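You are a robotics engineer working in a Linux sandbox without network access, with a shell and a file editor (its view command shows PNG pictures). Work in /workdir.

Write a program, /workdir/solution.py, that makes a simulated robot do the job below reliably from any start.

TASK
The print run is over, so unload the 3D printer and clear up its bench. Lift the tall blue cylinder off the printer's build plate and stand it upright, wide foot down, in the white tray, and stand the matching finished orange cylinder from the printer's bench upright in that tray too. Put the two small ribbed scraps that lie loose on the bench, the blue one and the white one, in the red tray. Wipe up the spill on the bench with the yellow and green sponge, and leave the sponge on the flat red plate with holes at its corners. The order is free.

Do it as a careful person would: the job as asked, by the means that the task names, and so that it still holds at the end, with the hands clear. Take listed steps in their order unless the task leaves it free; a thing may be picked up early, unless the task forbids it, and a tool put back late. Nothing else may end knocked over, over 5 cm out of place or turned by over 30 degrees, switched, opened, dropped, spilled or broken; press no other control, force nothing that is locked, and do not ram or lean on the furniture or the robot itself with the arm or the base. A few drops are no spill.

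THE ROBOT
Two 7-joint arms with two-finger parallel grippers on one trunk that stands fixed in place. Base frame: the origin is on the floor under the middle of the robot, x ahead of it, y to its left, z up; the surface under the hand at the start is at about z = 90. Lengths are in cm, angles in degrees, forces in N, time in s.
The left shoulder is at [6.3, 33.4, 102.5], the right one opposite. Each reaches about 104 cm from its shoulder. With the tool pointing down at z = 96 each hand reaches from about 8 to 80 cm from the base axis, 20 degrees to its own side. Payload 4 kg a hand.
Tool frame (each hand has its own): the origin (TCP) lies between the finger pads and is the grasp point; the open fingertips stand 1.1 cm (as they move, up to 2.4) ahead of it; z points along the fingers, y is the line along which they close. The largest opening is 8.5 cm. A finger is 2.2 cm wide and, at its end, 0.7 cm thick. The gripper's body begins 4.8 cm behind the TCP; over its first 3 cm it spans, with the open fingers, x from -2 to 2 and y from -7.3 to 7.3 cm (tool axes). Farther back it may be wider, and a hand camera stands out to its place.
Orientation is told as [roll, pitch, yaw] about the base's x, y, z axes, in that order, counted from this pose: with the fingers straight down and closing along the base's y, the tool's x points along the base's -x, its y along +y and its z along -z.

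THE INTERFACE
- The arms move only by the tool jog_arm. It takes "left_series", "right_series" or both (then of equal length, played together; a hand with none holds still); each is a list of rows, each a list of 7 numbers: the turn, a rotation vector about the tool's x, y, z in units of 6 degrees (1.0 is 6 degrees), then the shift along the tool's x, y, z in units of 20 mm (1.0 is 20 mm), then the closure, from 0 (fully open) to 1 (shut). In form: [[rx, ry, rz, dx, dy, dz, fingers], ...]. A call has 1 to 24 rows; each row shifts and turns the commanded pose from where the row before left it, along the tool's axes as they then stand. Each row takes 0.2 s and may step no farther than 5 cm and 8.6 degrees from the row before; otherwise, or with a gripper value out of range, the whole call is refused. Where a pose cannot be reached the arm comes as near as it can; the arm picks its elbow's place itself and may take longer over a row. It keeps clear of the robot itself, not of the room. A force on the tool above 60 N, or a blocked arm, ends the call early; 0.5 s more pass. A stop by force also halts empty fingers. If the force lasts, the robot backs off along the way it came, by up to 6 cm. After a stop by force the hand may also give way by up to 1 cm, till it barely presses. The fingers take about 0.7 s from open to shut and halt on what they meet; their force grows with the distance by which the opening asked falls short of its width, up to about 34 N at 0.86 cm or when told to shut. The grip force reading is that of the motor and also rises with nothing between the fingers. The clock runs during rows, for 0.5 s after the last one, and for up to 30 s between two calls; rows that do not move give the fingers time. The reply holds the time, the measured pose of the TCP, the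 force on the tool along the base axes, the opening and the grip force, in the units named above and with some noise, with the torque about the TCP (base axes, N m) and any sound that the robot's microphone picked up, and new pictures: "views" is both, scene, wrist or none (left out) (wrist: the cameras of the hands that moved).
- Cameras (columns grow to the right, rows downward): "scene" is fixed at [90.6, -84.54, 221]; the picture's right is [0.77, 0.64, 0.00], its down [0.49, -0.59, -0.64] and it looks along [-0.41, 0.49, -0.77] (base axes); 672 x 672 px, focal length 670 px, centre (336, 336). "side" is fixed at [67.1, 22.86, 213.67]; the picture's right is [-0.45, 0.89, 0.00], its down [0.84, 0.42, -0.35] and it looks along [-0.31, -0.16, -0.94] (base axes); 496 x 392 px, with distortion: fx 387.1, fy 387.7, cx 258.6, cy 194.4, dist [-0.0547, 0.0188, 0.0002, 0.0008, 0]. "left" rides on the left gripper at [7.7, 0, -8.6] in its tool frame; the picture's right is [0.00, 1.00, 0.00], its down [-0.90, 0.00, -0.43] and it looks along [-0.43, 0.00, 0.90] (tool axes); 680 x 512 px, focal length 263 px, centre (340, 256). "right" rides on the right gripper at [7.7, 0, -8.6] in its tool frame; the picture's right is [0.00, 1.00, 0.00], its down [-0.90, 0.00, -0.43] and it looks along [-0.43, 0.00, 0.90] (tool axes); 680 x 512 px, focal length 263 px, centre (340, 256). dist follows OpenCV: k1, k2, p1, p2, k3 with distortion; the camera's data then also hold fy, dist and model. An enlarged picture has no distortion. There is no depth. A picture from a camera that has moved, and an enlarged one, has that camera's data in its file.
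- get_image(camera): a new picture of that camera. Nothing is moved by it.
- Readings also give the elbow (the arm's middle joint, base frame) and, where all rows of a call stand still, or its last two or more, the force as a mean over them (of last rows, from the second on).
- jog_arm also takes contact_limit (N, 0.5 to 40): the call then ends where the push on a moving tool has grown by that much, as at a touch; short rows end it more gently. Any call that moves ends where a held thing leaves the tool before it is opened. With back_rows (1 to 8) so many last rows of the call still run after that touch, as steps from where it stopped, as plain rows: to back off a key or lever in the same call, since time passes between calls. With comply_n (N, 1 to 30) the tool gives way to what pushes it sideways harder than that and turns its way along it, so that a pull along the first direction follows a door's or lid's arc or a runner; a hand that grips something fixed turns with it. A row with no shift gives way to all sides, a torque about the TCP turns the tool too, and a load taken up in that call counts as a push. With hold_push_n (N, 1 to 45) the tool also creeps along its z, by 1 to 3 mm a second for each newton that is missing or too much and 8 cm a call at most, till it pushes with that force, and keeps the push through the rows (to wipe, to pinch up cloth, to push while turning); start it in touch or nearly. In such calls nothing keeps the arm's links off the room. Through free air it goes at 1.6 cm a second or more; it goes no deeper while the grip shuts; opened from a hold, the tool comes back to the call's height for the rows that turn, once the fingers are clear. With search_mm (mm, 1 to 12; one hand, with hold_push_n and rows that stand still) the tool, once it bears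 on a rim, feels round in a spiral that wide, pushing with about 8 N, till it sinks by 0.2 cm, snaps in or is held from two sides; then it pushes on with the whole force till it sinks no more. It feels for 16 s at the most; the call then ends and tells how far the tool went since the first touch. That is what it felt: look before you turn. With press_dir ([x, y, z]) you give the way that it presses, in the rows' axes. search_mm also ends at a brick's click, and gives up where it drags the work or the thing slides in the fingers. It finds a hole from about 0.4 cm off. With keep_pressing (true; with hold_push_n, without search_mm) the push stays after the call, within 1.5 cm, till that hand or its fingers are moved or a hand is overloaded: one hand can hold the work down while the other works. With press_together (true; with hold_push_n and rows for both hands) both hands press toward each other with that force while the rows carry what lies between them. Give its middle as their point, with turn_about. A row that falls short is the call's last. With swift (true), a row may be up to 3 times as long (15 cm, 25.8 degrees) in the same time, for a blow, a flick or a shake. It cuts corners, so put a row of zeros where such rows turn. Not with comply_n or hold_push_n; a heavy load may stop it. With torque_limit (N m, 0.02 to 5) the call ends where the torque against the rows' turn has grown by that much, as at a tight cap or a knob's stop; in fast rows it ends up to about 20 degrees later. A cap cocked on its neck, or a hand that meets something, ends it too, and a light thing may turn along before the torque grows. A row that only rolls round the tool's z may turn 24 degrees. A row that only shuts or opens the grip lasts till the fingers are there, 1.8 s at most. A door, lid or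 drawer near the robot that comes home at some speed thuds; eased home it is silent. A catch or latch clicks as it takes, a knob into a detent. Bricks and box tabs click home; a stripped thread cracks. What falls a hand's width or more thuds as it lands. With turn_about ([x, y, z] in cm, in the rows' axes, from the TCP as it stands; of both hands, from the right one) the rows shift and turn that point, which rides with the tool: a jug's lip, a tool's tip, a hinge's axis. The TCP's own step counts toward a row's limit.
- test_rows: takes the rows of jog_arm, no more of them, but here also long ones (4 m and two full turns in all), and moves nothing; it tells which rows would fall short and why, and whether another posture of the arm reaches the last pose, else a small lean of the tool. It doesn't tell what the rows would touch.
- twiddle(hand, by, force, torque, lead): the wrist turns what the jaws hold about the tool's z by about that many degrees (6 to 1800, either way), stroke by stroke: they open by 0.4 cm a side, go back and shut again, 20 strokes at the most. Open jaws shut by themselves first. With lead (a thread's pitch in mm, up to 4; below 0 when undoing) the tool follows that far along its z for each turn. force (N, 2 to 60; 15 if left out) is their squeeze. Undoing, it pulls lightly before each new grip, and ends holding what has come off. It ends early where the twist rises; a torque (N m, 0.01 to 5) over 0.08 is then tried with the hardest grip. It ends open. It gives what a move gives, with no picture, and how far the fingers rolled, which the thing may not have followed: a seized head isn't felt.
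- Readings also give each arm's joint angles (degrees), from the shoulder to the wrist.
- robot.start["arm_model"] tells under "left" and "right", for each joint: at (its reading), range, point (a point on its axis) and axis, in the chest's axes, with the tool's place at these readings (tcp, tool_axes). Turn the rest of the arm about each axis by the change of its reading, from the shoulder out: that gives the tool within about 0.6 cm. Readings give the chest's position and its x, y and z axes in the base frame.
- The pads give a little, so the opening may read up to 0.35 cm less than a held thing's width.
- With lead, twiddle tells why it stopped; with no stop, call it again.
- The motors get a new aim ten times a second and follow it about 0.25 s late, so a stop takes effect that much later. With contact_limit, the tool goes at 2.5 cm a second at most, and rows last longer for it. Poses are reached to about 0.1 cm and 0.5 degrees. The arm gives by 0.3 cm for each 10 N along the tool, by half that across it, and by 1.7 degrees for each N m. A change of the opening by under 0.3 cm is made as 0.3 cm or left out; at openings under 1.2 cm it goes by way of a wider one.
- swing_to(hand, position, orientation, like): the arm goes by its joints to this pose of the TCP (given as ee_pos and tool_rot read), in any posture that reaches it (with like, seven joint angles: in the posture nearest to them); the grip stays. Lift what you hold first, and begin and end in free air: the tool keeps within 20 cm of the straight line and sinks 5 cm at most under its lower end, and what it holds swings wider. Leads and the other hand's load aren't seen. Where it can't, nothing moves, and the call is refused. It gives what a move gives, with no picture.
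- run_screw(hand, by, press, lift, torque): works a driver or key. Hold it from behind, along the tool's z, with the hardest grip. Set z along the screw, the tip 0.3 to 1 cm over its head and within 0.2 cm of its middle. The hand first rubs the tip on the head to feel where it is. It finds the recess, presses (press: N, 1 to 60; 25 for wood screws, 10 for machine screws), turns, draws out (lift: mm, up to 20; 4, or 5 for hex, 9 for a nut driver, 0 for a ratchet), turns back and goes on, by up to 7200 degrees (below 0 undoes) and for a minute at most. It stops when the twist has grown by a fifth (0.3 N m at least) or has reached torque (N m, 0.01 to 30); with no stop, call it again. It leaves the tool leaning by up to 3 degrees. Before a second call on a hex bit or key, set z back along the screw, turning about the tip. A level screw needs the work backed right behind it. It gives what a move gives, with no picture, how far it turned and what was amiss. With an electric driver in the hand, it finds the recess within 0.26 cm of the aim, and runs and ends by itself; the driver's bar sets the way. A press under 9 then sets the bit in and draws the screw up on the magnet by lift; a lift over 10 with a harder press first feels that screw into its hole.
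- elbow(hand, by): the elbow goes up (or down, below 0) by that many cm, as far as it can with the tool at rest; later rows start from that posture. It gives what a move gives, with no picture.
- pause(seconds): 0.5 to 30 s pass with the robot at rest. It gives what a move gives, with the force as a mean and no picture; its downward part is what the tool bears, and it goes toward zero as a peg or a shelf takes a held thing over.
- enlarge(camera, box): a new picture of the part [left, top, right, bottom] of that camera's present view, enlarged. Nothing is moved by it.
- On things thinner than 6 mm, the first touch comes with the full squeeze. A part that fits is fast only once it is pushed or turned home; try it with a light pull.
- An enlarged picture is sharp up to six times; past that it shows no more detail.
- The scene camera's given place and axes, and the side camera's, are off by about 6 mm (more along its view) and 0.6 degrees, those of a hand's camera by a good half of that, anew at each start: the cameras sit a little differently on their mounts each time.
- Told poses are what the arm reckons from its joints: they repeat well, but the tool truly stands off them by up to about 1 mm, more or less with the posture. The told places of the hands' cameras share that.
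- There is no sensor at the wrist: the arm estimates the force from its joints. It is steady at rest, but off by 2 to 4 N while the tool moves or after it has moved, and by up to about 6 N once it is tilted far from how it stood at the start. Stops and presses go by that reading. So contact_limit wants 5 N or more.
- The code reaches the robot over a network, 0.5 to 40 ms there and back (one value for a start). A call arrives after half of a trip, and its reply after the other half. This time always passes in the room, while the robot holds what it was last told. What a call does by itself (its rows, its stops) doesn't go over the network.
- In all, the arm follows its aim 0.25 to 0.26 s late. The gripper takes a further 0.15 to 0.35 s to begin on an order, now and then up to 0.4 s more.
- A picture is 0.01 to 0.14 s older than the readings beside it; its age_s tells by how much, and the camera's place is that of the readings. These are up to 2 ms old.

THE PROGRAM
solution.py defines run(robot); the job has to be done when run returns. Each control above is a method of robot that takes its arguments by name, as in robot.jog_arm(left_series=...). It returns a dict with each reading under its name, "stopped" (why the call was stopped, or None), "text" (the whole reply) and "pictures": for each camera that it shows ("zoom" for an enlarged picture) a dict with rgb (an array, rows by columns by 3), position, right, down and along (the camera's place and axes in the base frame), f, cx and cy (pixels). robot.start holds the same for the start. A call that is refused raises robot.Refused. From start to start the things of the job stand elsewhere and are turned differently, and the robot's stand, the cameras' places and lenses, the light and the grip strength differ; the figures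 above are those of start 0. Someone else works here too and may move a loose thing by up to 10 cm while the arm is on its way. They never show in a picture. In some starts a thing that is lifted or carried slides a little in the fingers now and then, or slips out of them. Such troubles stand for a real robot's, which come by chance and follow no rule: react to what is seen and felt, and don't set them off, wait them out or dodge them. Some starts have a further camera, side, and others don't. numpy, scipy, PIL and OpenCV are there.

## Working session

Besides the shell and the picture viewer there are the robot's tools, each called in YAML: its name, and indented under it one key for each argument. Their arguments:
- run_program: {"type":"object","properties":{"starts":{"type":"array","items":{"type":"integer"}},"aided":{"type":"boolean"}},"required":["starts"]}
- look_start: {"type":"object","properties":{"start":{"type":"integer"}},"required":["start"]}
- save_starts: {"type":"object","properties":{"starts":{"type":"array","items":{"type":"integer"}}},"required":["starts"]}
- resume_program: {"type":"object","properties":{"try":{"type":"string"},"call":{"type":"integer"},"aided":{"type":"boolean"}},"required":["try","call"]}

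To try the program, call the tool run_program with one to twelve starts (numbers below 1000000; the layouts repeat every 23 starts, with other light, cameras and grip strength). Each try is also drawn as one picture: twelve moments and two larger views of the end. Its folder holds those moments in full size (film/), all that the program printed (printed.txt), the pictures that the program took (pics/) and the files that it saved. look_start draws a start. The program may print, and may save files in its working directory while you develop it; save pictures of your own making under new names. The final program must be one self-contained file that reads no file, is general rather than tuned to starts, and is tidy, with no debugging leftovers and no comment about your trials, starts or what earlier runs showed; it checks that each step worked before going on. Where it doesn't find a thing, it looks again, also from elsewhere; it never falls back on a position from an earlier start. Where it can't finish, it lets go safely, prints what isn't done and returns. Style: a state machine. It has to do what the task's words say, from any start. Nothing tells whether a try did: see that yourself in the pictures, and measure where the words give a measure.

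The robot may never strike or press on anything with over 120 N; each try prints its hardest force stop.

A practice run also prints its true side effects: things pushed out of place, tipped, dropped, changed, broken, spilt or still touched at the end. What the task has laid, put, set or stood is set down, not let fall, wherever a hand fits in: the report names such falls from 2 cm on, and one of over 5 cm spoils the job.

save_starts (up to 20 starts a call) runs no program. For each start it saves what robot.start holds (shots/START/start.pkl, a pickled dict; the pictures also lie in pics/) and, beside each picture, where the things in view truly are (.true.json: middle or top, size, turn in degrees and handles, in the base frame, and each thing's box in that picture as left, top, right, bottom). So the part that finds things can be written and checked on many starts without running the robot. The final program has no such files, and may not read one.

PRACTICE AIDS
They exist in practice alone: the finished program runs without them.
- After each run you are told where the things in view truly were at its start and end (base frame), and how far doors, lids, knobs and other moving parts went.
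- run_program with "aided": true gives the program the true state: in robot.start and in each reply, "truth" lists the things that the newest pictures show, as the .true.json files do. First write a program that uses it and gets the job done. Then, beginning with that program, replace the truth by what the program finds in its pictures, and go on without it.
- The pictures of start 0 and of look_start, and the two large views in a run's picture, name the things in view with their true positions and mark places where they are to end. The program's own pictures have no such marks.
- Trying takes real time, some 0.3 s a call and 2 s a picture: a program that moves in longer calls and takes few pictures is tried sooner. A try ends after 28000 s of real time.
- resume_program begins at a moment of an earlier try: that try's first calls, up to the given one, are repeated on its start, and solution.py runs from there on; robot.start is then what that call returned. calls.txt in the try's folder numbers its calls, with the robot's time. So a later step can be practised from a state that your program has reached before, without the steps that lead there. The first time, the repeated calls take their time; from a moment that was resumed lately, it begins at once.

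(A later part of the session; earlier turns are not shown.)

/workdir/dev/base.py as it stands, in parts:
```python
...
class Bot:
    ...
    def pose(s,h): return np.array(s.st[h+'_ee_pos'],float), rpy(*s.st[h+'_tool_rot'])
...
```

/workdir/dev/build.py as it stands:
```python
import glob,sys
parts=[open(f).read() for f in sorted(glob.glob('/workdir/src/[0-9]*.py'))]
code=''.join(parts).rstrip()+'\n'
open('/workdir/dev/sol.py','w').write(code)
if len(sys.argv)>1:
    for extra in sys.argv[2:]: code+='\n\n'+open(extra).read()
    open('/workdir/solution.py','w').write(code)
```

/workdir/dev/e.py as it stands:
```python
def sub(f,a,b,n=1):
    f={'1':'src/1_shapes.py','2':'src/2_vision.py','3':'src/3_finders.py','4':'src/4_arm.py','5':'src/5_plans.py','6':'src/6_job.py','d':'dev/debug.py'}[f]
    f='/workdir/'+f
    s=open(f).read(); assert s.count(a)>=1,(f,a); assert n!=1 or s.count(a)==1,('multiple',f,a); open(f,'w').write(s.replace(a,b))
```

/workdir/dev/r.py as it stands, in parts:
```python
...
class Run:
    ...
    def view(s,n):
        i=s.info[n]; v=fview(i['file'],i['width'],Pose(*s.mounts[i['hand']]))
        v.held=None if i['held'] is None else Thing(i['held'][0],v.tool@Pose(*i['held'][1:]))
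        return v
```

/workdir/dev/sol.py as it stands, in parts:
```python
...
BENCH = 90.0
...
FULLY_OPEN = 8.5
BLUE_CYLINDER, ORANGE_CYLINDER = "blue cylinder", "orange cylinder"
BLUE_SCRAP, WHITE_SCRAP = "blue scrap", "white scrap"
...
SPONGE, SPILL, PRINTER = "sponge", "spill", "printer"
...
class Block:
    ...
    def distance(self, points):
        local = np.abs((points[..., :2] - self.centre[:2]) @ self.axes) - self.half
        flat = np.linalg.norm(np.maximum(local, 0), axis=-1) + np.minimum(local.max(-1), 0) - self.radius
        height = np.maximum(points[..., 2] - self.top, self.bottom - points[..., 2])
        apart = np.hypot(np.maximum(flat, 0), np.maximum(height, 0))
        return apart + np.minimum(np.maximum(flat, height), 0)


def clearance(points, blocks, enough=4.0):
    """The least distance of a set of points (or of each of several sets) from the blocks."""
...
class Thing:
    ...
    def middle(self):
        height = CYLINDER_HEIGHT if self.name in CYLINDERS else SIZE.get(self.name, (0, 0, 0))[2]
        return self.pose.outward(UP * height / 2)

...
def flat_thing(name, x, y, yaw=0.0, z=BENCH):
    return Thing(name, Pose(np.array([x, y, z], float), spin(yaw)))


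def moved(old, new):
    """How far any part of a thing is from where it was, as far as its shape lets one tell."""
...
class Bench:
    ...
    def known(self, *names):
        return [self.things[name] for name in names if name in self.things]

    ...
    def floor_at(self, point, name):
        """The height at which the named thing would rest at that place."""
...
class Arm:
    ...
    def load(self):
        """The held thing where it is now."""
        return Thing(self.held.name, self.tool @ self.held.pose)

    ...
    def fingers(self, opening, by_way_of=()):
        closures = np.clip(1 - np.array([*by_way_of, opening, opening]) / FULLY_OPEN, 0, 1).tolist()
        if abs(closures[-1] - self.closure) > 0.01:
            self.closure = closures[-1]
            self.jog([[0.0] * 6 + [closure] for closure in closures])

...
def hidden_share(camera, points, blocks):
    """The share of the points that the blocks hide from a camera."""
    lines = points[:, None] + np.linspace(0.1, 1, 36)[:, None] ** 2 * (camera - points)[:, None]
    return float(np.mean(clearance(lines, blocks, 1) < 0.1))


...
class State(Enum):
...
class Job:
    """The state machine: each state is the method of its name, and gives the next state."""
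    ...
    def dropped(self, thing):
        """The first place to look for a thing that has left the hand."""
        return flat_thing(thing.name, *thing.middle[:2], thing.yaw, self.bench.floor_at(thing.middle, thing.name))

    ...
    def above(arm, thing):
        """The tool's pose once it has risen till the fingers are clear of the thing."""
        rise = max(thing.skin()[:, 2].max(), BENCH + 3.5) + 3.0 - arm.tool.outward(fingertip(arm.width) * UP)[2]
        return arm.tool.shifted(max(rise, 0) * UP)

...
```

run_program:
  starts: [213,221,201,202,100,114,214,215]

```text
start 213: the program ran to its end; ended at 323 s after 236 calls; force stops 0; side effects: none; picture: runs/030_start213/film.png
truly, at the start (base frame, cm): blue cylinder middle [83.3, 12.7, 106.1], turned -92.0 degrees; finished parts tray top [33.3, -6.9, 90.3], turned -2.0 degrees; printed cylinder middle [24.6, -48.8, 96.8], turned -63.0 degrees; support scrap middle [49.7, 0.3, 90.5], turned -5.0 degrees; scrap tray middle [45.3, 21.9, 91.7], turned -153.0 degrees; support scrap middle [32.4, -51.7, 90.5], turned -107.0 degrees; sponge middle [23.0, 41.1, 91.6]; printed base plate middle [41.1, 47.7, 90.9], turned 114.0 degrees; finished parts tray middle [33.3, -6.9, 91.5], turned -2.0 degrees; support scrap middle [40.1, 23.0, 90.9], turned -43.0 degrees; printer heat button middle [61.9, -15.3, 105.2], slid to -0.0 (shut 0.0, open 0.2); printer print button middle [61.9, -12.1, 105.2], slid to -0.0 (shut 0.0, open 0.2); printer purge button middle [61.9, -18.5, 105.2], slid to -0.0 (shut 0.0, open 0.2); printer bed out button middle [61.9, -15.3, 102.4], slid to -0.0 (shut 0.0, open 0.2); printer home button middle [61.9, -12.1, 102.4], slid to -0.0 (shut 0.0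, open 0.2); printer stop button middle [61.9, -18.5, 102.4], slid to -0.0 (shut 0.0, open 0.2)
truly, at the end (base frame, cm): blue cylinder middle [38.4, -7.8, 97.2], turned -72.0 degrees; finished parts tray top [33.3, -6.9, 90.3], turned -2.0 degrees; printed cylinder middle [27.6, -7.1, 97.2], turned 18.0 degrees; support scrap middle [46.9, 24.1, 90.9], turned 40.0 degrees; scrap tray middle [45.3, 21.9, 91.7], turned -153.0 degrees; support scrap middle [43.0, 20.6, 90.9], turned -32.0 degrees; sponge middle [40.9, 47.8, 93.4]; printed base plate middle [41.1, 47.7, 90.9], turned 114.0 degrees
truly, parts that move: printer heat button slides from 0 (shut) to 2 (open) mm: -0 at the start, -0 to -0 on the way, -0 at the end; printer print button slides from 0 (shut) to 2 (open) mm: -0 at the start, -0 to -0 on the way, -0 at the end; printer purge button slides from 0 (shut) to 2 (open) mm: -0 at the start, -0 to -0 on the way, -0 at the end; printer bed out button slides from 0 (shut) to 2 (open) mm: -0 at the start, -0 to -0 on the way, -0 at the end; printer home button slides from 0 (shut) to 2 (open) mm: -0 at the start, -0 to -0 on the way, -0 at the end; printer stop button slides from 0 (shut) to 2 (open) mm: -0 at the start, -0 to -0 on the way, -0 at the end; cable chain slides from 0 (shut) to 52 (open) mm: 0 at the start, 0 to 0 on the way, 0 at the end; printer gantry slides from 0 (shut) to 162 (open) mm: 0 at the start, 0 to 0 on the way, 0 at the end
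carry (white scrap): stopped in row 10 (right hand): the held thing le
The job is done.

start 221: the program ran to its end; ended at 331 s after 218 calls; force stops 0; side effects: none; picture: runs/030_start221/film.png
truly, at the start (base frame, cm): blue cylinder middle [78.3, 12.7, 106.1], turned -92.0 degrees; finished parts tray top [24.1, -7.2, 90.3], turned -67.0 degrees; printed cylinder middle [17.7, -47.9, 96.8], turned -172.0 degrees; support scrap middle [51.3, -6.0, 90.5], turned 101.0 degrees; scrap tray middle [39.2, 18.9, 91.7], turned 87.0 degrees; support scrap middle [27.1, -41.3, 90.5], turned -33.0 degrees; sponge middle [27.5, 49.0, 91.6]; printed base plate middle [35.9, 34.3, 90.9], turned 11.0 degrees; printer print button middle [56.9, -12.1, 105.2], slid to -0.0 (shut 0.0, open 0.2); printer heat button middle [56.9, -15.3, 105.2], slid to -0.0 (shut 0.0, open 0.2); cable chain middle [60.5, 18.7, 122.9], slid to 0.0 (shut 0.0, open 5.2); printer purge button middle [56.9, -18.5, 105.2], slid to -0.0 (shut 0.0, open 0.2); printer home button middle [56.9, -12.1, 102.4], slid to -0.0 (shut 0.0, open 0.2); printer bed out button middle [56.9, -15.3, 102.4], slid to -0.0 (shut 0.0, open 0.2); support scrap middle [35.3, 18.6, 90.9], turned 151.0 degrees; printer stop button middle [56.9, -18.5, 102.4], slid to -0.0 (shut 0.0, open 0.2)
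truly, at the end (base frame, cm): blue cylinder middle [27.9, -12.2, 97.2], turned -148.0 degrees; finished parts tray top [24.1, -7.2, 90.3], turned -67.0 degrees; printed cylinder middle [22.3, -2.4, 97.2], turned -73.0 degrees; support scrap middle [40.1, 16.5, 90.9], turned 30.0 degrees; scrap tray middle [39.2, 18.9, 91.7], turned 87.0 degrees; support scrap middle [39.3, 20.0, 90.9], turned 20.0 degrees; sponge middle [35.9, 34.0, 93.4]; printed base plate middle [35.9, 34.3, 90.9], turned 11.0 degrees; open glue pot middle [47.0, 43.5, 90.9], turned -90.0 degrees; sanding block middle [50.5, 69.0, 91.5], turned -32.0 degrees
truly, parts that move: printer print button slides from 0 (shut) to 2 (open) mm: -0 at the start, -0 to -0 on the way, -0 at the end; printer heat button slides from 0 (shut) to 2 (open) mm: -0 at the start, -0 to -0 on the way, -0 at the end; cable chain slides from 0 (shut) to 52 (open) mm: 0 at the start, 0 to 0 on the way, 0 at the end; printer purge button slides from 0 (shut) to 2 (open) mm: -0 at the start, -0 to -0 on the way, -0 at the end; printer home button slides from 0 (shut) to 2 (open) mm: -0 at the start, -0 to -0 on the way, -0 at the end; printer bed out button slides from 0 (shut) to 2 (open) mm: -0 at the start, -0 to -0 on the way, -0 at the end; printer stop button slides from 0 (shut) to 2 (open) mm: -0 at the start, -0 to -0 on the way, -0 at the end; printer gantry slides from 0 (shut) to 162 (open) mm: 0 at the start, 0 to 0 on the way, 0 at the end
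The job is done.

start 201: the program ran to its end; ended at 352 s after 231 calls; force stops 0; side effects: none; picture: runs/030_start201/film.png
truly, at the start (base frame, cm): blue cylinder middle [83.3, 17.7, 106.1], turned -92.0 degrees; finished parts tray top [30.3, -4.7, 90.3], turned 138.0 degrees; printed cylinder middle [22.6, -38.6, 96.8], turned -96.0 degrees; support scrap middle [61.3, 7.1, 90.5], turned 140.0 degrees; scrap tray middle [43.7, 22.8, 91.7], turned 7.0 degrees; support scrap middle [29.0, -21.8, 90.5], turned 34.0 degrees; sponge middle [26.4, 45.9, 91.6]; printed base plate middle [42.7, 37.9, 90.9], turned 26.0 degrees; printer print button middle [61.9, -7.1, 105.2], slid to -0.0 (shut 0.0, open 0.2); printer heat button middle [61.9, -10.3, 105.2], slid to -0.0 (shut 0.0, open 0.2); printer purge button middle [61.9, -13.5, 105.2], slid to -0.0 (shut 0.0, open 0.2); finished parts tray middle [30.3, -4.7, 91.5], turned 138.0 degrees; printer home button middle [61.9, -7.1, 102.4], slid to -0.0 (shut 0.0, open 0.2); printer bed out button middle [61.9, -10.3, 102.4], slid to -0.0 (shut 0.0, open 0.2); printer stop button middle [61.9, -13.5, 102.4], slid to -0.0 (shut 0.0, open 0.2); printer unload button middle [61.9, -7.1, 99.7], slid to -0.0 (shut 0.0, open 0.2)
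truly, at the end (base frame, cm): blue cylinder middle [34.6, -8.2, 97.2], turned -134.0 degrees; finished parts tray top [30.3, -4.7, 90.3], turned 138.0 degrees; printed cylinder middle [26.0, -1.1, 97.2], turned -26.0 degrees; support scrap middle [49.0, 22.0, 90.9], turned 174.0 degrees; scrap tray middle [43.7, 22.8, 91.7], turned 7.0 degrees; support scrap middle [43.5, 22.8, 90.9], turned 61.0 degrees; sponge middle [42.7, 37.6, 93.4]; printed base plate middle [42.7, 37.9, 90.9], turned 26.0 degrees
truly, parts that move: printer print button slides from 0 (shut) to 2 (open) mm: -0 at the start, -0 to -0 on the way, -0 at the end; printer heat button slides from 0 (shut) to 2 (open) mm: -0 at the start, -0 to -0 on the way, -0 at the end; printer purge button slides from 0 (shut) to 2 (open) mm: -0 at the start, -0 to -0 on the way, -0 at the end; printer home button slides from 0 (shut) to 2 (open) mm: -0 at the start, -0 to -0 on the way, -0 at the end; printer bed out button slides from 0 (shut) to 2 (open) mm: -0 at the start, -0 to -0 on the way, -0 at the end; printer stop button slides from 0 (shut) to 2 (open) mm: -0 at the start, -0 to -0 on the way, -0 at the end; printer unload button slides from 0 (shut) to 2 (open) mm: -0 at the start, -0 to -0 on the way, -0 at the end; cable chain slides from 0 (shut) to 52 (open) mm: 0 at the start, 0 to 0 on the way, 0 at the end
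The job is done.

start 202: the program ran to its end; ended at 359 s after 237 calls; force stops 0; side effects: none; picture: runs/030_start202/film.png
truly, at the start (base frame, cm): blue cylinder middle [78.3, 7.7, 106.1], turned -92.0 degrees; finished parts tray top [23.2, -10.9, 90.3], turned -72.0 degrees; printed cylinder middle [31.6, -48.3, 96.8], turned 66.0 degrees; support scrap middle [48.0, -8.1, 90.5], turned -151.0 degrees; scrap tray middle [40.8, 16.1, 91.7], turned 170.0 degrees; support scrap middle [19.0, -52.0, 90.5], turned -117.0 degrees; sponge middle [19.0, 36.9, 91.6]; printed base plate middle [34.8, 52.8, 90.9], turned 79.0 degrees; cable chain middle [60.5, 13.7, 122.9], slid to 0.0 (shut 0.0, open 5.2); printer print button middle [56.9, -17.1, 105.2], slid to -0.0 (shut 0.0, open 0.2); printer heat button middle [56.9, -20.3, 105.2], slid to -0.0 (shut 0.0, open 0.2); printer purge button middle [56.9, -23.5, 105.2], slid to -0.0 (shut 0.0, open 0.2); printer home button middle [56.9, -17.1, 102.4], slid to -0.0 (shut 0.0, open 0.2); printer bed out button middle [56.9, -20.3, 102.4], slid to -0.0 (shut 0.0, open 0.2); printer stop button middle [56.9, -23.5, 102.4], slid to -0.0 (shut 0.0, open 0.2); support scrap middle [40.7, 12.2, 90.9], turned -126.0 degrees
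truly, at the end (base frame, cm): blue cylinder middle [26.1, -15.7, 97.2], turned -152.0 degrees; finished parts tray top [23.2, -10.9, 90.3], turned -72.0 degrees; printed cylinder middle [21.8, -5.6, 97.2], turned 158.0 degrees; support scrap middle [37.3, 15.1, 91.4], turned -160.0 degrees; scrap tray middle [40.8, 16.1, 91.7], turned 170.0 degrees; support scrap middle [43.2, 16.9, 90.9], turned 0.0 degrees; sponge middle [34.7, 52.1, 93.4]; printed base plate middle [34.8, 52.8, 90.9], turned 79.0 degrees; sanding block middle [50.5, 64.0, 91.5], turned -32.0 degrees
truly, parts that move: cable chain slides from 0 (shut) to 52 (open) mm: 0 at the start, 0 to 0 on the way, 0 at the end; printer print button slides from 0 (shut) to 2 (open) mm: -0 at the start, -0 to -0 on the way, -0 at the end; printer heat button slides from 0 (shut) to 2 (open) mm: -0 at the start, -0 to -0 on the way, -0 at the end; printer purge button slides from 0 (shut) to 2 (open) mm: -0 at the start, -0 to -0 on the way, -0 at the end; printer home button slides from 0 (shut) to 2 (open) mm: -0 at the start, -0 to -0 on the way, -0 at the end; printer bed out button slides from 0 (shut) to 2 (open) mm: -0 at the start, -0 to -0 on the way, -0 at the end; printer stop button slides from 0 (shut) to 2 (open) mm: -0 at the start, -0 to -0 on the way, -0 at the end; printer unload button slides from 0 (shut) to 2 (open) mm: -0 at the start, -0 to -0 on the way, -0 at the end
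carry (blue scrap): stopped in row 4 (right hand): the held thing left
The job is done.

start 100: the program ran to its end; ended at 315 s after 210 calls; force stops 0; side effects: none; picture: runs/030_start100/film.png
truly, at the start (base frame, cm): blue cylinder middle [78.3, 7.7, 106.1], turned -92.0 degrees; finished parts tray top [30.1, -14.1, 90.3], turned 144.0 degrees; printed cylinder middle [32.1, -56.6, 96.8], turned 14.0 degrees; support scrap middle [52.2, -2.1, 90.5], turned 170.0 degrees; scrap tray middle [39.0, 15.0, 91.7], turned 168.0 degrees; support scrap middle [25.5, -49.3, 90.5], turned 138.0 degrees; sponge middle [30.1, 44.0, 91.6]; printed base plate middle [38.0, 29.6, 90.9], turned -10.0 degrees; cable chain middle [60.5, 13.7, 122.9], slid to 0.0 (shut 0.0, open 5.2); printer print button middle [56.9, -17.1, 105.2], slid to -0.0 (shut 0.0, open 0.2); printer heat button middle [56.9, -20.3, 105.2], slid to -0.0 (shut 0.0, open 0.2); printer purge button middle [56.9, -23.5, 105.2], slid to -0.0 (shut 0.0, open 0.2); printer home button middle [56.9, -17.1, 102.4], slid to -0.0 (shut 0.0, open 0.2); printer bed out button middle [56.9, -20.3, 102.4], slid to -0.0 (shut 0.0, open 0.2); finished parts tray middle [30.1, -14.1, 91.5], turned 144.0 degrees; printer stop button middle [56.9, -23.5, 102.4], slid to -0.0 (shut 0.0, open 0.2)
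truly, at the end (base frame, cm): blue cylinder middle [34.2, -16.8, 97.2], turned -147.0 degrees; finished parts tray top [30.1, -14.1, 90.3], turned 144.0 degrees; printed cylinder middle [25.6, -10.8, 97.2], turned 104.0 degrees; support scrap middle [42.1, 14.3, 90.9], turned -110.0 degrees; scrap tray middle [39.0, 15.0, 91.7], turned 168.0 degrees; support scrap middle [39.0, 16.0, 90.9], turned -130.0 degrees; sponge middle [37.7, 29.4, 93.4]; printed base plate middle [38.0, 29.6, 90.9], turned -10.0 degrees; sanding block middle [50.5, 64.0, 91.5], turned -32.0 degrees
truly, parts that move: cable chain slides from 0 (shut) to 52 (open) mm: 0 at the start, 0 to 0 on the way, 0 at the end; printer print button slides from 0 (shut) to 2 (open) mm: -0 at the start, -0 to -0 on the way, -0 at the end; printer heat button slides from 0 (shut) to 2 (open) mm: -0 at the start, -0 to -0 on the way, -0 at the end; printer purge button slides from 0 (shut) to 2 (open) mm: -0 at the start, -0 to -0 on the way, -0 at the end; printer home button slides from 0 (shut) to 2 (open) mm: -0 at the start, -0 to -0 on the way, -0 at the end; printer bed out button slides from 0 (shut) to 2 (open) mm: -0 at the start, -0 to -0 on the way, -0 at the end; printer stop button slides from 0 (shut) to 2 (open) mm: -0 at the start, -0 to -0 on the way, -0 at the end; printer unload button slides from 0 (shut) to 2 (open) mm: -0 at the start, -0 to -0 on the way, -0 at the end
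The job is done.

start 114: the program ran to its end; ended at 348 s after 223 calls; force stops 0; side effects: none; picture: runs/030_start114/film.png
truly, at the start (base frame, cm): blue cylinder middle [78.3, 7.7, 106.1], turned -92.0 degrees; finished parts tray top [34.8, -13.7, 90.3], turned 0.0 degrees; printed cylinder middle [32.0, -50.1, 96.8], turned 97.0 degrees; support scrap middle [50.7, -21.0, 90.5], turned -136.0 degrees; scrap tray middle [40.0, 12.0, 91.7], turned -90.0 degrees; support scrap middle [23.8, -59.5, 90.5], turned -127.0 degrees; sponge middle [23.5, 33.2, 91.6]; printed base plate middle [30.7, 51.2, 90.9], turned -125.0 degrees; cable chain middle [60.5, 13.7, 122.9], slid to 0.0 (shut 0.0, open 5.2); printer print button middle [56.9, -17.1, 105.2], slid to -0.0 (shut 0.0, open 0.2); printer heat button middle [56.9, -20.3, 105.2], slid to -0.0 (shut 0.0, open 0.2); printer purge button middle [56.9, -23.5, 105.2], slid to -0.0 (shut 0.0, open 0.2); printer home button middle [56.9, -17.1, 102.4], slid to -0.0 (shut 0.0, open 0.2); printer bed out button middle [56.9, -20.3, 102.4], slid to -0.0 (shut 0.0, open 0.2); finished parts tray middle [34.8, -13.7, 91.5], turned 0.0 degrees; support scrap middle [36.6, 7.9, 90.9], turned 20.0 degrees
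truly, at the end (base frame, cm): blue cylinder middle [40.1, -13.6, 97.2], turned -112.0 degrees; finished parts tray top [34.8, -13.7, 90.3], turned 0.0 degrees; printed cylinder middle [29.1, -13.5, 97.2], turned 167.0 degrees; support scrap middle [41.3, 8.4, 90.9], turned -78.0 degrees; scrap tray middle [40.0, 12.0, 91.7], turned -90.0 degrees; support scrap middle [39.2, 13.4, 90.9], turned 0.0 degrees; sponge middle [30.6, 51.4, 93.4]; printed base plate middle [30.7, 51.2, 90.9], turned -125.0 degrees; sanding block middle [50.5, 64.0, 91.5], turned -32.0 degrees
truly, parts that move: cable chain slides from 0 (shut) to 52 (open) mm: 0 at the start, 0 to 0 on the way, 0 at the end; printer print button slides from 0 (shut) to 2 (open) mm: -0 at the start, -0 to -0 on the way, -0 at the end; printer heat button slides from 0 (shut) to 2 (open) mm: -0 at the start, -0 to -0 on the way, -0 at the end; printer purge button slides from 0 (shut) to 2 (open) mm: -0 at the start, -0 to -0 on the way, -0 at the end; printer home button slides from 0 (shut) to 2 (open) mm: -0 at the start, -0 to -0 on the way, -0 at the end; printer bed out button slides from 0 (shut) to 2 (open) mm: -0 at the start, -0 to -0 on the way, -0 at the end; printer stop button slides from 0 (shut) to 2 (open) mm: -0 at the start, -0 to -0 on the way, -0 at the end; printer unload button slides from 0 (shut) to 2 (open) mm: -0 at the start, -0 to -0 on the way, -0 at the end
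The job is done.

start 214: the program ran to its end; ended at 346 s after 238 calls; force stops 0; side effects: none; picture: runs/030_start214/film.png
truly, at the start (base frame, cm): blue cylinder middle [83.3, 7.7, 106.1], turned -92.0 degrees; finished parts tray top [34.6, -17.2, 90.3], turned -156.0 degrees; printed cylinder middle [26.0, -41.5, 96.8], turned -30.0 degrees; support scrap middle [42.2, 1.3, 90.5], turned -144.0 degrees; scrap tray middle [45.6, 14.8, 91.7], turned -12.0 degrees; support scrap middle [48.3, -37.2, 90.5], turned -35.0 degrees; sponge middle [23.5, 42.3, 91.6]; printed base plate middle [36.4, 39.0, 90.9], turned -24.0 degrees; finished parts tray middle [34.6, -17.2, 91.5], turned -156.0 degrees; printer print button middle [61.9, -17.1, 105.2], slid to -0.0 (shut 0.0, open 0.2); printer heat button middle [61.9, -20.3, 105.2], slid to -0.0 (shut 0.0, open 0.2); printer home button middle [61.9, -17.1, 102.4], slid to -0.0 (shut 0.0, open 0.2); support scrap middle [45.9, 18.7, 90.9], turned 52.0 degrees; printer purge button middle [61.9, -23.5, 105.2], slid to -0.0 (shut 0.0, open 0.2); printer bed out button middle [61.9, -20.3, 102.4], slid to -0.0 (shut 0.0, open 0.2); printer unload button middle [61.9, -17.1, 99.7], slid to -0.0 (shut 0.0, open 0.2)
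truly, at the end (base frame, cm): blue cylinder middle [38.5, -13.0, 97.2], turned -152.0 degrees; finished parts tray top [34.6, -17.2, 90.3], turned -156.0 degrees; printed cylinder middle [29.6, -19.0, 97.2], turned 20.0 degrees; support scrap middle [42.2, 14.3, 90.9], turned -110.0 degrees; scrap tray middle [45.6, 14.8, 91.7], turned -12.0 degrees; support scrap middle [46.1, 14.6, 90.9], turned 29.0 degrees; sponge middle [36.7, 39.0, 93.4]; printed base plate middle [36.4, 39.0, 90.9], turned -24.0 degrees
truly, parts that move: printer print button slides from 0 (shut) to 2 (open) mm: -0 at the start, -0 to -0 on the way, -0 at the end; printer heat button slides from 0 (shut) to 2 (open) mm: -0 at the start, -0 to -0 on the way, -0 at the end; printer home button slides from 0 (shut) to 2 (open) mm: -0 at the start, -0 to -0 on the way, -0 at the end; printer purge button slides from 0 (shut) to 2 (open) mm: -0 at the start, -0 to -0 on the way, -0 at the end; printer bed out button slides from 0 (shut) to 2 (open) mm: -0 at the start, -0 to -0 on the way, -0 at the end; printer unload button slides from 0 (shut) to 2 (open) mm: -0 at the start, -0 to -0 on the way, -0 at the end; cable chain slides from 0 (shut) to 52 (open) mm: 0 at the start, 0 to 0 on the way, 0 at the end; printer gantry slides from 0 (shut) to 162 (open) mm: 0 at the start, 0 to 0 on the way, 0 at the end
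grip (white scrap): the fingers closed to 0.0 cm
The job is done.

start 215: the program ran to its end; ended at 386 s after 262 calls; force stops 0; side effects: none; picture: runs/030_start215/film.png
truly, at the start (base frame, cm): blue cylinder middle [78.3, 7.7, 106.1], turned -92.0 degrees; finished parts tray top [30.1, -14.1, 90.3], turned 144.0 degrees; printed cylinder middle [32.1, -56.6, 96.8], turned 14.0 degrees; support scrap middle [52.2, -2.1, 90.5], turned 170.0 degrees; scrap tray middle [39.0, 15.0, 91.7], turned 168.0 degrees; support scrap middle [25.5, -49.3, 90.5], turned 138.0 degrees; sponge middle [30.1, 44.0, 91.6]; printed base plate middle [38.0, 29.6, 90.9], turned -10.0 degrees; cable chain middle [60.5, 13.7, 122.9], slid to 0.0 (shut 0.0, open 5.2); printer print button middle [56.9, -17.1, 105.2], slid to -0.0 (shut 0.0, open 0.2); printer heat button middle [56.9, -20.3, 105.2], slid to -0.0 (shut 0.0, open 0.2); printer purge button middle [56.9, -23.5, 105.2], slid to -0.0 (shut 0.0, open 0.2); printer home button middle [56.9, -17.1, 102.4], slid to -0.0 (shut 0.0, open 0.2); printer bed out button middle [56.9, -20.3, 102.4], slid to -0.0 (shut 0.0, open 0.2); printer stop button middle [56.9, -23.5, 102.4], slid to -0.0 (shut 0.0, open 0.2); support scrap middle [38.8, 11.1, 90.9], turned -128.0 degrees
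truly, at the end (base frame, cm): blue cylinder middle [33.8, -18.4, 97.2], turned -144.0 degrees; finished parts tray top [30.1, -14.1, 90.3], turned 144.0 degrees; printed cylinder middle [25.7, -10.8, 97.2], turned 57.0 degrees; support scrap middle [41.6, 16.9, 90.9], turned 150.0 degrees; scrap tray middle [39.0, 15.0, 91.7], turned 168.0 degrees; support scrap middle [37.7, 15.1, 90.9], turned -130.0 degrees; sponge middle [38.0, 29.5, 93.4]; printed base plate middle [38.0, 29.6, 90.9], turned -10.0 degrees; sanding block middle [50.5, 64.0, 91.5], turned -32.0 degrees
truly, parts that move: cable chain slides from 0 (shut) to 52 (open) mm: 0 at the start, 0 to 0 on the way, 0 at the end; printer print button slides from 0 (shut) to 2 (open) mm: -0 at the start, -0 to -0 on the way, -0 at the end; printer heat button slides from 0 (shut) to 2 (open) mm: -0 at the start, -0 to -0 on the way, -0 at the end; printer purge button slides from 0 (shut) to 2 (open) mm: -0 at the start, -0 to -0 on the way, -0 at the end; printer home button slides from 0 (shut) to 2 (open) mm: -0 at the start, -0 to -0 on the way, -0 at the end; printer bed out button slides from 0 (shut) to 2 (open) mm: -0 at the start, -0 to -0 on the way, -0 at the end; printer stop button slides from 0 (shut) to 2 (open) mm: -0 at the start, -0 to -0 on the way, -0 at the end; printer unload button slides from 0 (shut) to 2 (open) mm: -0 at the start, -0 to -0 on the way, -0 at the end
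carry (orange cylinder): stopped in row 6 (right hand): the held thing
grip (orange cylinder): stopped in row 5 (right hand): the held thing 
The job is done.
```

```bash
cd /workdir && for r in 029_start211 029_start221 030_start214 028_start112; do echo "--- $r"; grep -v UNTWIST runs/$r/log.txt | grep -B9 -A18 "SETBACK the fingers closed" | grep -v "litter\|red tray\|PRINT\|== " | cut -c1-150; done; echo; grep -v UNTWIST runs/030_start215/log.txt | awk '/== REACH orange/{f=1} f' | cut -c1-160 | head -70
```

```text
--- 029_start211
  find blue scrap [63.48 24.08 90.  ] yaw 50 area 4.0 | [[((3.0), ([63., 24.]), 4.0)]]
  fingers 4.49 4.52 z 108.31
  grasp left [ 63.27  24.26  92.78 326.26   7.66  -6.43] open 4.49 room 0.43 4.3s
 look 065_left [62, 25, 100, 325, 7, -7] w 4.52 j [23, 34, 34, 74, -27, 72, -128]
  find blue scrap [63.41 24.17 90.  ] yaw 59 area 4.7 | [[((3.6), ([63., 24.]), 4.7)]]
  feel left 0.08 [63.28 24.33 92.8 ]
  fingers 0 0.0 z 92.85
!! SETBACK the fingers closed to 0.0 cm
  fingers 0.5 0.59 z 92.85
 look 076_left [50, 14, 117, 224, 0, 0] w 0.59 j [28, 24, 9, 54, -4, 102, -40]
 look 079_left [55, 21, 108, 220, 14, 5] w 0.59 j [27, 18, 12, 80, 6, 71, -38]
  find blue scrap [63.22 30.13 90.  ] yaw 65 area 3.9 | [[((3.0), ([63., 30.]), 3.9)]]
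 look 082_left [55, 27, 108, 213, 14, 5] w 0.59 j [21, 16, 13, 83, 4, 68, -30]
  find blue scrap [63.22 30.26 90.  ] yaw 71 area 4.0 | [[((3.0), ([63., 30.]), 4.0)]]
  fingers 4.56 4.6 z 108.38
  grasp left [ 62.98  30.4   92.78 330.49   8.66  -5.  ] open 4.56 room 0.83 5.6s
 look 087_left [62, 31, 100, 330, 9, -5] w 4.6 j [17, 32, 31, 77, -24, 68, -133]
  find blue scrap [63.09 30.4  90.  ] yaw 54 area 4.5 | [[((3.5), ([63., 30.]), 4.5)]]
--- 029_start221
  clutter now [([52.0, 37.0], [1.0, 1.0]), ([50.0, -27.0], [3.0, 1.0]), ([51.0, 70.0], [4.0, 5.0]), ([14.0, 21.0], [16.0, 1.0])]
  fingers 4.52 4.52 z 110.18
  grasp left [51.08 -6.13 92.64 41.47  0.    0.  ] open 4.52 room 0.83 6.5s
 look 064_left [51, -6, 100, 42, 0, 0] w 4.52 j [39, 43, -4, 53, 3, 85, 137]
  find blue scrap [51.1  -6.12 90.  ] yaw 95 area 4.3 | [[((3.4), ([51., -6.]), 4.3)]]
  feel left 0.07 [51.1  -6.07 92.69]
  fingers 0 0.0 z 92.68
!! SETBACK the fingers closed to 0.0 cm
  fingers 0.5 0.6 z 92.68
 look 075_left [42, 20, 117, 41, 0, 0] w 0.6 j [22, 10, 3, 74, -1, 96, 141]
 look 078_left [49, -6, 110, 50, 18, 0] w 0.6 j [47, 29, -4, 61, 16, 79, 128]
  find blue scrap [45.1  -1.39 90.  ] yaw 90 area 4.2 | [[((3.2), ([45., -1.]), 4.2)]]
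 look 081_left [49, -2, 110, 39, 0, 0] w 0.6 j [36, 34, -8, 49, 5, 96, 139]
  find blue scrap [45.12 -1.37 90.  ] yaw 108 area 4.0 | [[((3.0), ([45., -1.]), 4.0)]]
  fingers 4.53 4.61 z 109.95
  grasp left [45.12 -1.37 92.64 61.89  0.    0.  ] open 4.53 room 3.0 7.1s
 look 085_left [45, -1, 100, 62, 0, 0] w 4.61 j [40, 31, -3, 73, 2, 76, 118]
  find blue scrap [45.07 -1.4  90.  ] yaw 110 area 4.3 | [[((3.4), ([45., -1.]), 4.3)]]
--- 030_start214
  find white scrap [ 48.32 -37.02  90.  ] yaw 145 area 4.3 | [[((3.1), ([ 48., -37.]), 4.3)]]
  fingers 4.82 4.84 z 110.02
  grasp right [ 48.3  -37.01  92.64 244.87   0.     0.  ] open 4.82 room 2.4 0.9s
 look 035_right [48, -37, 100, 245, 0, 0] w 4.84 j [20, 20, 35, 94, -12, 70, 78]
  find white scrap [ 48.4  -37.06  90.  ] yaw 148 area 4.8 | [[((3.6), ([ 48., -37.]), 4.8)]]
  feel left 0.07 [ 48.36 -36.99  92.67]
  fingers 0 0.0 z 92.67
!! SETBACK the fingers closed to 0.0 cm
  fingers 0.5 0.6 z 92.67
 look 048_left [49, 16, 117, 42, 0, 0] w 8.52 j [26, 21, 8, 58, -3, 101, 141]
 look 053_right [46, -40, 110, 250, 0, 0] w 0.6 j [19, 15, 40, 82, -10, 86, 81]
  find white scrap [ 50.31 -45.01  90.  ] yaw 150 area 4.4 | [[((3.1), ([ 50., -45.]), 4.4)]]
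  clutter now [([57.0, 33.0], [1.0, 1.0]), ([55.0, -33.0], [3.0, 1.0]), ([56.0, 65.0], [4.0, 5.0]), ([10.0, -26.0], [3.0, 2.0])]
 look 056_right [47, -47, 110, 239, 0, 0] w 0.6 j [10, 20, 45, 77, -14, 89, 73]
  find white scrap [ 50.34 -45.16  90.  ] yaw 148 area 4.5 | [[((3.2), ([ 50., -45.]), 4.5)]]
  clutter now [([57.0, 33.0], [1.0, 1.0]), ([56.0, 65.0], [4.0, 5.0]), ([10.0, -26.0], [3.0, 2.0])]
  fingers 4.79 4.76 z 110.07
  grasp right [ 50.34 -45.16  92.64 254.92   0.     0.  ] open 4.79 room 3.0 0.3s
--- 028_start112
  find white scrap [ 30.84 -43.28  90.  ] yaw 128 area 4.9 | [[((3.3), ([ 31., -43.]), 4.9)]]
  fingers 4.8 4.84 z 109.99
  grasp right [ 30.84 -43.29  92.64 241.84   0.     0.  ] open 4.8 room 3.0 0.9s
 look 035_right [31, -43, 100, 242, 0, 0] w 4.84 j [4, -3, 26, 119, 1, 64, 61]
  find white scrap [ 30.97 -43.43  90.  ] yaw 130 area 5.3 | [[((3.5), ([ 31., -43.]), 5.3)]]
  feel left 0.03 [ 30.95 -43.45  92.66]
  fingers 0 0.0 z 92.66
!! SETBACK the fingers closed to 0.0 cm
  fingers 0.5 0.6 z 92.66
 look 048_left [43, 15, 117, 46, 0, 0] w 8.53 j [29, 14, 5, 68, -1, 98, 136]
 look 053_right [28, -46, 110, 249, 0, 0] w 0.6 j [1, -9, 26, 104, 4, 85, 64]
  find white scrap [ 22.71 -41.82  90.  ] yaw 130 area 4.9 | [[((3.2), ([ 23., -42.]), 4.9)]]
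 look 056_right [20, -44, 110, 259, 0, 0] w 0.6 j [-1, -22, 22, 112, 8, 89, 62]
  find white scrap [ 22.69 -41.83  90.  ] yaw 136 area 5.0 | [[((3.2), ([ 23., -42.]), 5.0)]]
  fingers 4.86 4.88 z 109.96
  grasp right [ 22.69 -41.83  92.64 257.08   0.     0.  ] open 4.86 room 3.0 0.8s
 look 060_right [23, -42, 100, 257, 0, 0] w 4.88 j [4, -16, 24, 128, 7, 67, 66]
  find white scrap [ 22.62 -41.86  90.  ] yaw 140 area 5.4 | [[((3.5), ([ 23., -42.]), 5.4)]]

== REACH orange cylinder call 174 cpu 15
  fingers 7.5 7.52 z 121.21
  grasp right [ 32.11 -56.62 100.6  251.8    0.     0.  ] open 7.5 room 3.0 0.5s
== GRIP orange cylinder call 177 cpu 15
 look 178_right [32, -57, 110, 252, 0, 0] w 7.52 j [22, 12, 80, 92, -12, 86, 88]
  find orange cylinder [ 32.18 -56.58  90.  ] yaw 0 | [(0.87)]
 look 180_right [32, -57, 107, 252, 0, 0] w 7.52 j [22, 13, 78, 98, -13, 80, 89]
  find orange cylinder [ 32.2  -56.54  90.  ] yaw 0 | [(0.87)]
  feel left 0.09 [ 32.26 -56.58 100.66]
  fingers 0 3.08 z 100.67
== CARRY orange cylinder call 185 cpu 15
  stop row 6 (right hand): the held thing left the tool; the commanded  [ 31.24 -49.89 110.58] w 0.0
!! SETBACK stopped in row 6 (right hand): the held thing left the tool; the commanded pose is now the measured one
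PRINT carry (orange cylinder): stopped in row 6 (right hand): the held thing left the tool; the commanded pose is now the measured one
== RECOVER orange cylinder call 187 cpu 15
  fingers 6.0 6.0 z 110.57
== CHOOSE orange cylinder call 192 cpu 15
== FIND orange cylinder call 192 cpu 15
 look 195_right [30, -16, 122, 244, 0, 0] w 6.0 j [59, -2, 24, 76, 1, 105, 65]
  MOVED orange cylinder [ 31.23 -49.94  90.  ] yaw 8 -> [ 31.73 -62.26  90.  ] yaw 0
  find white tray [ 30.04 -13.93  90.  ] yaw 144 | [(np.float32(0.099), (1.0), (1.0), ([14, 14, 14, 14]))]
 look 198_right [28, -62, 121, 233, 0, 0] w 6.0 j [0, 17, 78, 67, -17, 109, 72]
  find orange cylinder [ 31.49 -58.44  93.05] yaw 92 axis [ 0.03 -0.99 -0.12] | [(0.87)]
 look 201_right [28, -67, 115, 236, 0, 0] w 6.0 j [-8, 22, 76, 74, -21, 99, 79]
  find orange cylinder [ 31.56 -58.44  93.05] yaw 91 axis [ 0.02 -0.99 -0.12] | [(0.9)]
  clutter now [([50.0, -33.0], [3.0, 1.0]), ([51.0, 65.0], [4.0, 5.0]), ([14.0, -42.0], [2.0, 0.0]), ([14.0, -35.0], [5.0, 1.0]), ([14.0, 25.0], [2.0, 4.0])]
== REACH orange cylinder call 201 cpu 16
  fingers 6.5 6.48 z 115.23
  grasp right [ 31.82 -69.26  93.01 154.51  -0.72  29.99] open 6.5 room 3.0 0.6s
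== GRIP orange cylinder call 204 cpu 17
 look 205_right [32, -69, 101, 154, 0, 30] w 6.48 j [-42, 45, 47, 63, -35, 113, -6]
  find orange cylinder [ 31.63 -57.9   93.05] yaw 91 axis [ 0.02 -0.99 -0.12] | [(0.92)]
 look 207_right [32, -69, 99, 154, -1, 30] w 6.48 j [-41, 46, 47, 67, -35, 110, -5]
  find orange cylinder [ 31.64 -57.88  93.05] yaw 91 axis [ 0.02 -0.99 -0.12] | [(0.91)]
  feel left 0.06 [ 31.85 -68.74  93.  ]
  fingers 0 3.08 z 93.03
  stop row 5 (right hand): the held thing left the tool; the commanded  [ 31.9  -68.73  98.5 ] w 0.0
!! SETBACK stopped in row 5 (right hand): the held thing left the tool; the commanded pose is now the measured one
PRINT grip (orange cylinder): stopped in row 5 (right hand): the held thing left the tool; the commanded pose is now the measured one
== RECOVER orange cylinder call 211 cpu 17
  fingers 6.0 6.0 z 98.49
== CHOOSE orange cylinder call 216 cpu 17
== FIND orange cylinder call 216 cpu 17
 look 220_right [28, -15, 122, 159, 0, 0] w 6.0 j [37, -3, -3, 77, 0, 106, -20]
  MOVED orange cylinder [ 31.8  -64.61  90.  ] yaw 90 -> [ 30.92 -59.2   93.05] yaw 94 axis [ 0.07 -0.99 -0.12]
  find white tray [ 30.3 -14.1  90. ] yaw 145 | [(np.float32(0.101), (1.0), (1.0), ([14, 14, 14, 14]))]
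  clutter now [([50.0, -33.0], [3.0, 1.0]), ([51.0, 65.0], [4.0, 5.0]), ([14.0, -42.0], [2.0, 0.0]), ([14.0, -35.0], [5.0, 1.0]), ([14.0, 24.0], [4.0, 1.0])]
 look 223_right [31, -64, 115, 151, 0, 0] w 6.0 j [-15, 15, 50, 75, -11, 96, -16]
  find orange cylinder [ 31.03 -58.65  93.05] yaw 94 axis [ 0.07 -0.99 -0.12] | [(0.88)]
== REACH orange cylinder call 223 cpu 18
  fingers 6.5 6.48 z 115.06
  grasp right [ 31.78 -69.44  93.01 336.6   -2.09  29.93] open 6.5 room 3.0 1.0s
== GRIP orange cylinder call 227 cpu 19
 look 228_right [32, -69, 101, 337, -2, 30] w 6.48 j [-59, 41, 7, 61, -15, 107, 159]
  find orange cylinder [ 31.04 -58.76  93.05] yaw 94 axis [ 0.07 -0.99 -0.12] | [(0.94)]
 look 230_right [32, -70, 99, 336, -2, 30] w 6.48 j [-60, 42, 7, 63, -15, 104, 160]
  find orange cylinder [ 31.   -58.7   93.05] yaw 94 axis [ 0.08 -0.99 -0.12] | [(0.94)]
  feel left 0.03 [ 31.81 -69.46  93.  ]
  fingers 0 3.08 z 93.01
== CARRY orange cylinder call 235 cpu 19
  place ([25.2, -9.8, 101.1, 215.7, 34.1, -58.2], 2.66, 1.8) 0.5s
 look 239_right [25, -10, 108, 216, 34, -58] w 3.08 j [73, 34, -17, 93, 39, 118, 24]
  in hand (array([0., 0., 0.]), array([0., 0., 0.])) [0.86 0.88]
== SET_DOWN orange cylinder call 239 cpu 19
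  feel left 0.08 [ 25.21  -9.74 102.27]
  stop row 13 (right hand): the force on the tool changed by as much as [ 25.21  -9.77 101.13] w 3.08
  feel left 1.52 [ 25.21  -9.77 101.13]
  fingers 6.0 6.04 z 101.14
== CHECK orange cylinder call 243 cpu 19
 look 246_right [25, -14, 122, 214, 0, 0] w 6.04 j [53, -5, 7, 79, 1, 105, 34]
```

```bash
cd /workdir && sed -n 60,72p runs/029_start213/calls.txt | cut -c1-150
```

```text
60 68.7 s jog_arm
61 71.0 s jog_arm
62 73.2 s jog_arm
63 74.3 s pause
64 74.4 s test_rows
65 76.3 s jog_arm
66 77.4 s pause
67 78.4 s pause
68 79.4 s pause
69 80.5 s jog_arm
70 80.5 s test_rows
71 83.5 s jog_arm
72 83.6 s test_rows
```

```bash
cd /workdir && cat > dev/hook.py <<'EOF'
_sv=Job.survey
def _survey(self):
    r=_sv(self); self.bench.things[WHITE_SCRAP]=flat_thing(WHITE_SCRAP,36.3,-30.2,0); self.slipped.add(WHITE_SCRAP)
    self.done|={SPONGE,BLUE_CYLINDER,ORANGE_CYLINDER,BLUE_SCRAP}; return r
Job.survey=_survey
Job.inspect=lambda self: State.FINISH
_init=Job.__init__
def _i(self,robot):
    _init(self,robot)
    for a in self.arms:
        a.closure=1.0; a.fingers(FULLY_OPEN)
    self.first_views={}
Job.__init__=_i
EOF
python3 dev/build.py x dev/debug.py dev/hook.py
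```

```text
(no output)
```

resume_program:
  try: "029_start213"
  call: 69

```text
start 213: the program ran to its end; ended at 296 s after 186 calls; force stops 0; side effects: sponge was laid on the spill, not wiped over it; picture: runs/031_start213/film.png
truly, at the start (base frame, cm): blue cylinder middle [83.3, 12.7, 106.1], turned -92.0 degrees; finished parts tray top [33.3, -6.9, 90.3], turned -2.0 degrees; printed cylinder middle [24.6, -48.8, 96.8], turned -63.0 degrees; support scrap middle [49.7, 0.3, 90.5], turned -5.0 degrees; scrap tray middle [45.3, 21.9, 91.7], turned -153.0 degrees; support scrap middle [32.4, -51.7, 90.5], turned -107.0 degrees; sponge middle [23.0, 41.1, 91.6]; printed base plate middle [41.1, 47.7, 90.9], turned 114.0 degrees; finished parts tray middle [33.3, -6.9, 91.5], turned -2.0 degrees; support scrap middle [40.1, 23.0, 90.9], turned -43.0 degrees; printer heat button middle [61.9, -15.3, 105.2], slid to -0.0 (shut 0.0, open 0.2); printer print button middle [61.9, -12.1, 105.2], slid to -0.0 (shut 0.0, open 0.2); printer purge button middle [61.9, -18.5, 105.2], slid to -0.0 (shut 0.0, open 0.2); printer bed out button middle [61.9, -15.3, 102.4], slid to -0.0 (shut 0.0, open 0.2); printer home button middle [61.9, -12.1, 102.4], slid to -0.0 (shut 0.0, open 0.2); printer stop button middle [61.9, -18.5, 102.4], slid to -0.0 (shut 0.0, open 0.2)
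truly, at the end (base frame, cm): blue cylinder middle [83.3, 12.7, 106.1], turned -92.0 degrees; finished parts tray top [33.3, -6.9, 90.3], turned -2.0 degrees; printed cylinder middle [24.6, -48.8, 96.8], turned -63.0 degrees; support scrap middle [49.7, 0.3, 90.5], turned -5.0 degrees; scrap tray middle [45.3, 21.9, 91.7], turned -153.0 degrees; support scrap middle [36.4, -33.9, 90.9], turned 118.0 degrees; sponge middle [23.0, 41.1, 91.6]; printed base plate middle [41.1, 47.7, 90.9], turned 114.0 degrees
truly, parts that move: printer heat button slides from 0 (shut) to 2 (open) mm: -0 at the start, -0 to -0 on the way, -0 at the end; printer print button slides from 0 (shut) to 2 (open) mm: -0 at the start, -0 to -0 on the way, -0 at the end; printer purge button slides from 0 (shut) to 2 (open) mm: -0 at the start, -0 to -0 on the way, -0 at the end; printer bed out button slides from 0 (shut) to 2 (open) mm: -0 at the start, -0 to -0 on the way, -0 at the end; printer home button slides from 0 (shut) to 2 (open) mm: -0 at the start, -0 to -0 on the way, -0 at the end; printer stop button slides from 0 (shut) to 2 (open) mm: -0 at the start, -0 to -0 on the way, -0 at the end; cable chain slides from 0 (shut) to 52 (open) mm: 0 at the start, 0 to 0 on the way, 0 at the end; printer gantry slides from 0 (shut) to 162 (open) mm: 0 at the start, 0 to 0 on the way, 0 at the end
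grip (white scrap): it has been moved
find (white scrap): the white scrap is nowhere to be seen
find (white scrap): the white scrap is nowhere to be seen
find (white scrap): the white scrap is nowhere to be seen
Not done: the white scrap is not in the red tray; the spill is not wiped up.
```

```bash
cd /workdir && grep -v UNTWIST runs/031_start213/log.txt | awk '/== CHOOSE/{f=1} f' | cut -c1-170 | head -40
```

```text
== CHOOSE None call 23 cpu 3
== FIND white scrap call 23 cpu 3
 look 028_left [48, 24, 117, 53, 0, 0] w 8.51 j [18, 16, 8, 66, -2, 98, 130]
  find red tray [45.12 21.71 90.  ] yaw 27 | [(0.97)]
  litter [([47.2, 18.4], [1.4, 1.1]), ([39.8, 23.0], [0.7, 0.8])]
 look 033_right [39, -33, 110, 318, 0, 0] w 8.51 j [21, 2, 22, 94, -1, 84, 140]
  find white scrap [ 36.85 -34.13  90.  ] yaw 116 area 1.5 | [[((1.5), ([ 37., -34.]), 1.5)]]
== REACH white scrap call 33 cpu 3
  fingers 4.0 4.03 z 110.07
  grasp right [ 36.82 -34.15  92.64 301.29   0.     0.  ] open 4.0 room 3.0 0.9s
== GRIP white scrap call 36 cpu 4
 look 037_right [37, -34, 100, 301, 0, 0] w 4.03 j [19, 3, 23, 113, -1, 64, 124]
  find white scrap [ 64.35 -30.07  90.  ] yaw 88 area 3.5 | [[((2.9), ([ 64., -30.]), 3.5), ((2.0), ([ 37., -34.]), 1.6)]]
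!! SETBACK it has been moved
PRINT grip (white scrap): it has been moved
== RECOVER white scrap call 37 cpu 4
== CHOOSE white scrap call 40 cpu 4
== FIND white scrap call 40 cpu 4
 look 045_left [48, 24, 117, 53, 0, 0] w 8.51 j [18, 16, 8, 66, -2, 99, 130]
  find red tray [45.13 21.65 90.  ] yaw 27 | [(0.97)]
  litter [([47.3, 18.3], [1.4, 1.0]), ([39.9, 22.9], [0.8, 0.8])]
 look 050_right [57, -27, 109, 321, 32, -12] w 4.03 j [30, 9, 14, 100, 26, 46, 129]
  find white scrap None | [[]]
 look 053_right [59, -25, 121, 302, 14, -12] w 4.03 j [26, 24, 18, 50, 7, 95, 131]
  find white scrap None | [[]]
 look 056_right [53, -20, 121, 293, 14, -12] w 4.03 j [36, 18, 16, 59, 11, 95, 121]
  find white scrap None | [[]]
 look 059_right [55, -45, 121, 304, 9, -15] w 4.03 j [11, 19, 26, 58, 4, 93, 134]
  find white scrap [ 21.06 -98.    90.  ] yaw 117 area 5.4 | [[((2.4), ([ 21., -98.]), 5.4)]]
 look 062_right [14, -95, 109, 309, 13, -15] w 4.03 j [-67, 37, 48, 58, -43, 83, 147]
  find white scrap None | [[]]
 look 065_right [39, -27, 121, 309, 0, 0] w 4.03 j [14, 4, 4, 71, 0, 105, 130]
  find white scrap None | [[]]
 look 068_right [53, -9, 120, 297, 13, 15] w 4.03 j [23, 17, 2, 61, -10, 84, 118]
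  find white scrap None | [[]]
 look 071_right [37, -54, 121, 293, 0, 0] w 4.03 j [-14, 9, 26, 66, -4, 105, 119]
  find white scrap None | [[]]
 look 074_right [39, -9, 120, 254, -3, 15] w 4.03 j [26, 10, 2, 70, -15, 97, 74]
  find white scrap None | [[]]
 look 079_left [50, 32, 120, 54, 18, -10] w 8.51 j [6, 5, 15, 77, -14, 82, 129]
```

```bash
cd /workdir/dev && python3 - <<'EOF'
from e import sub
sub('3','''    for last in bench.known(name):
        if last.pose.origin[2] > BENCH:
            marked = [(mark + (moved(last, scrap) < 2.5), scrap) for mark, scrap in marked]
''','''    for last in bench.known(name):
        marked = [(mark + (moved(last, scrap) < 2.5) - 2 * (moved(last, scrap) > 15), scrap) for mark, scrap in marked]
''')
sub('3','''    """Whether a pale patch has a scrap's tint, ribs and shape; near its last place a scrap may stand on edge."""
''','''    """Whether a pale patch has a scrap's tint, ribs and shape; a scrap that was dropped may stand on edge."""
    beside = [block for block in bench.clutter if block.distance(scrap.middle) > 0]
    if hidden_share(view.camera.origin, scrap.middle[None], beside) > 0:
        return False
''')
sub('3','''    nearby = any(moved(last, scrap) < 15 for last in bench.known(scrap.name))
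    on_edge = nearby and''','''    dropped = scrap.name in bench.drops and moved(bench.drops[scrap.name], scrap) < 15
    on_edge = dropped and''')
sub('3','''        self.things = {}
''','''        self.things, self.drops = {}, {}
''')
sub('3','''    def note_moves(self, view, but):''','''    def note_drop(self, thing):
        """Expect a thing that has left the hand on the ground below it."""
        below = flat_thing(thing.name, *thing.middle[:2], thing.yaw, self.floor_at(thing.middle, thing.name))
        self.things[thing.name] = self.drops[thing.name] = below

    def note_moves(self, view, but):''')
sub('6','''            lost = self.bench.things[self.name] = self.dropped(arm.load())
''','''            self.bench.note_drop(arm.load())
''')
sub('6','self.above(arm, lost)','self.above(arm, self.bench.things[self.name])')
sub('6','''        self.bench.things[thing.name] = self.dropped(thing)
''','''        self.bench.note_drop(thing)
''')
sub('6','''    def dropped(self, thing):
        """The first place to look for a thing that has left the hand."""
        return flat_thing(thing.name, *thing.middle[:2], thing.yaw, self.bench.floor_at(thing.middle, thing.name))

''','')
hs='''def hidden_share(camera, points, blocks):
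    """The share of the points that the blocks hide from a camera."""
    lines = points[:, None] + np.linspace(0.1, 1, 36)[:, None] ** 2 * (camera - points)[:, None]
    return float(np.mean(clearance(lines, blocks, 1) < 0.1))


'''
sub('5',hs,'')
sub('1','''@dataclass(eq=False)
class Thing:''',hs+'''@dataclass(eq=False)
class Thing:''')
EOF
sed -i 's/self.bench.things\[WHITE_SCRAP\]=flat_thing(WHITE_SCRAP,36.3,-30.2,0)/self.bench.note_drop(flat_thing(WHITE_SCRAP,36.3,-30.2,0))/' hook.py
cd /workdir && python3 dev/build.py x dev/debug.py dev/hook.py
```

```text
(no output)
```

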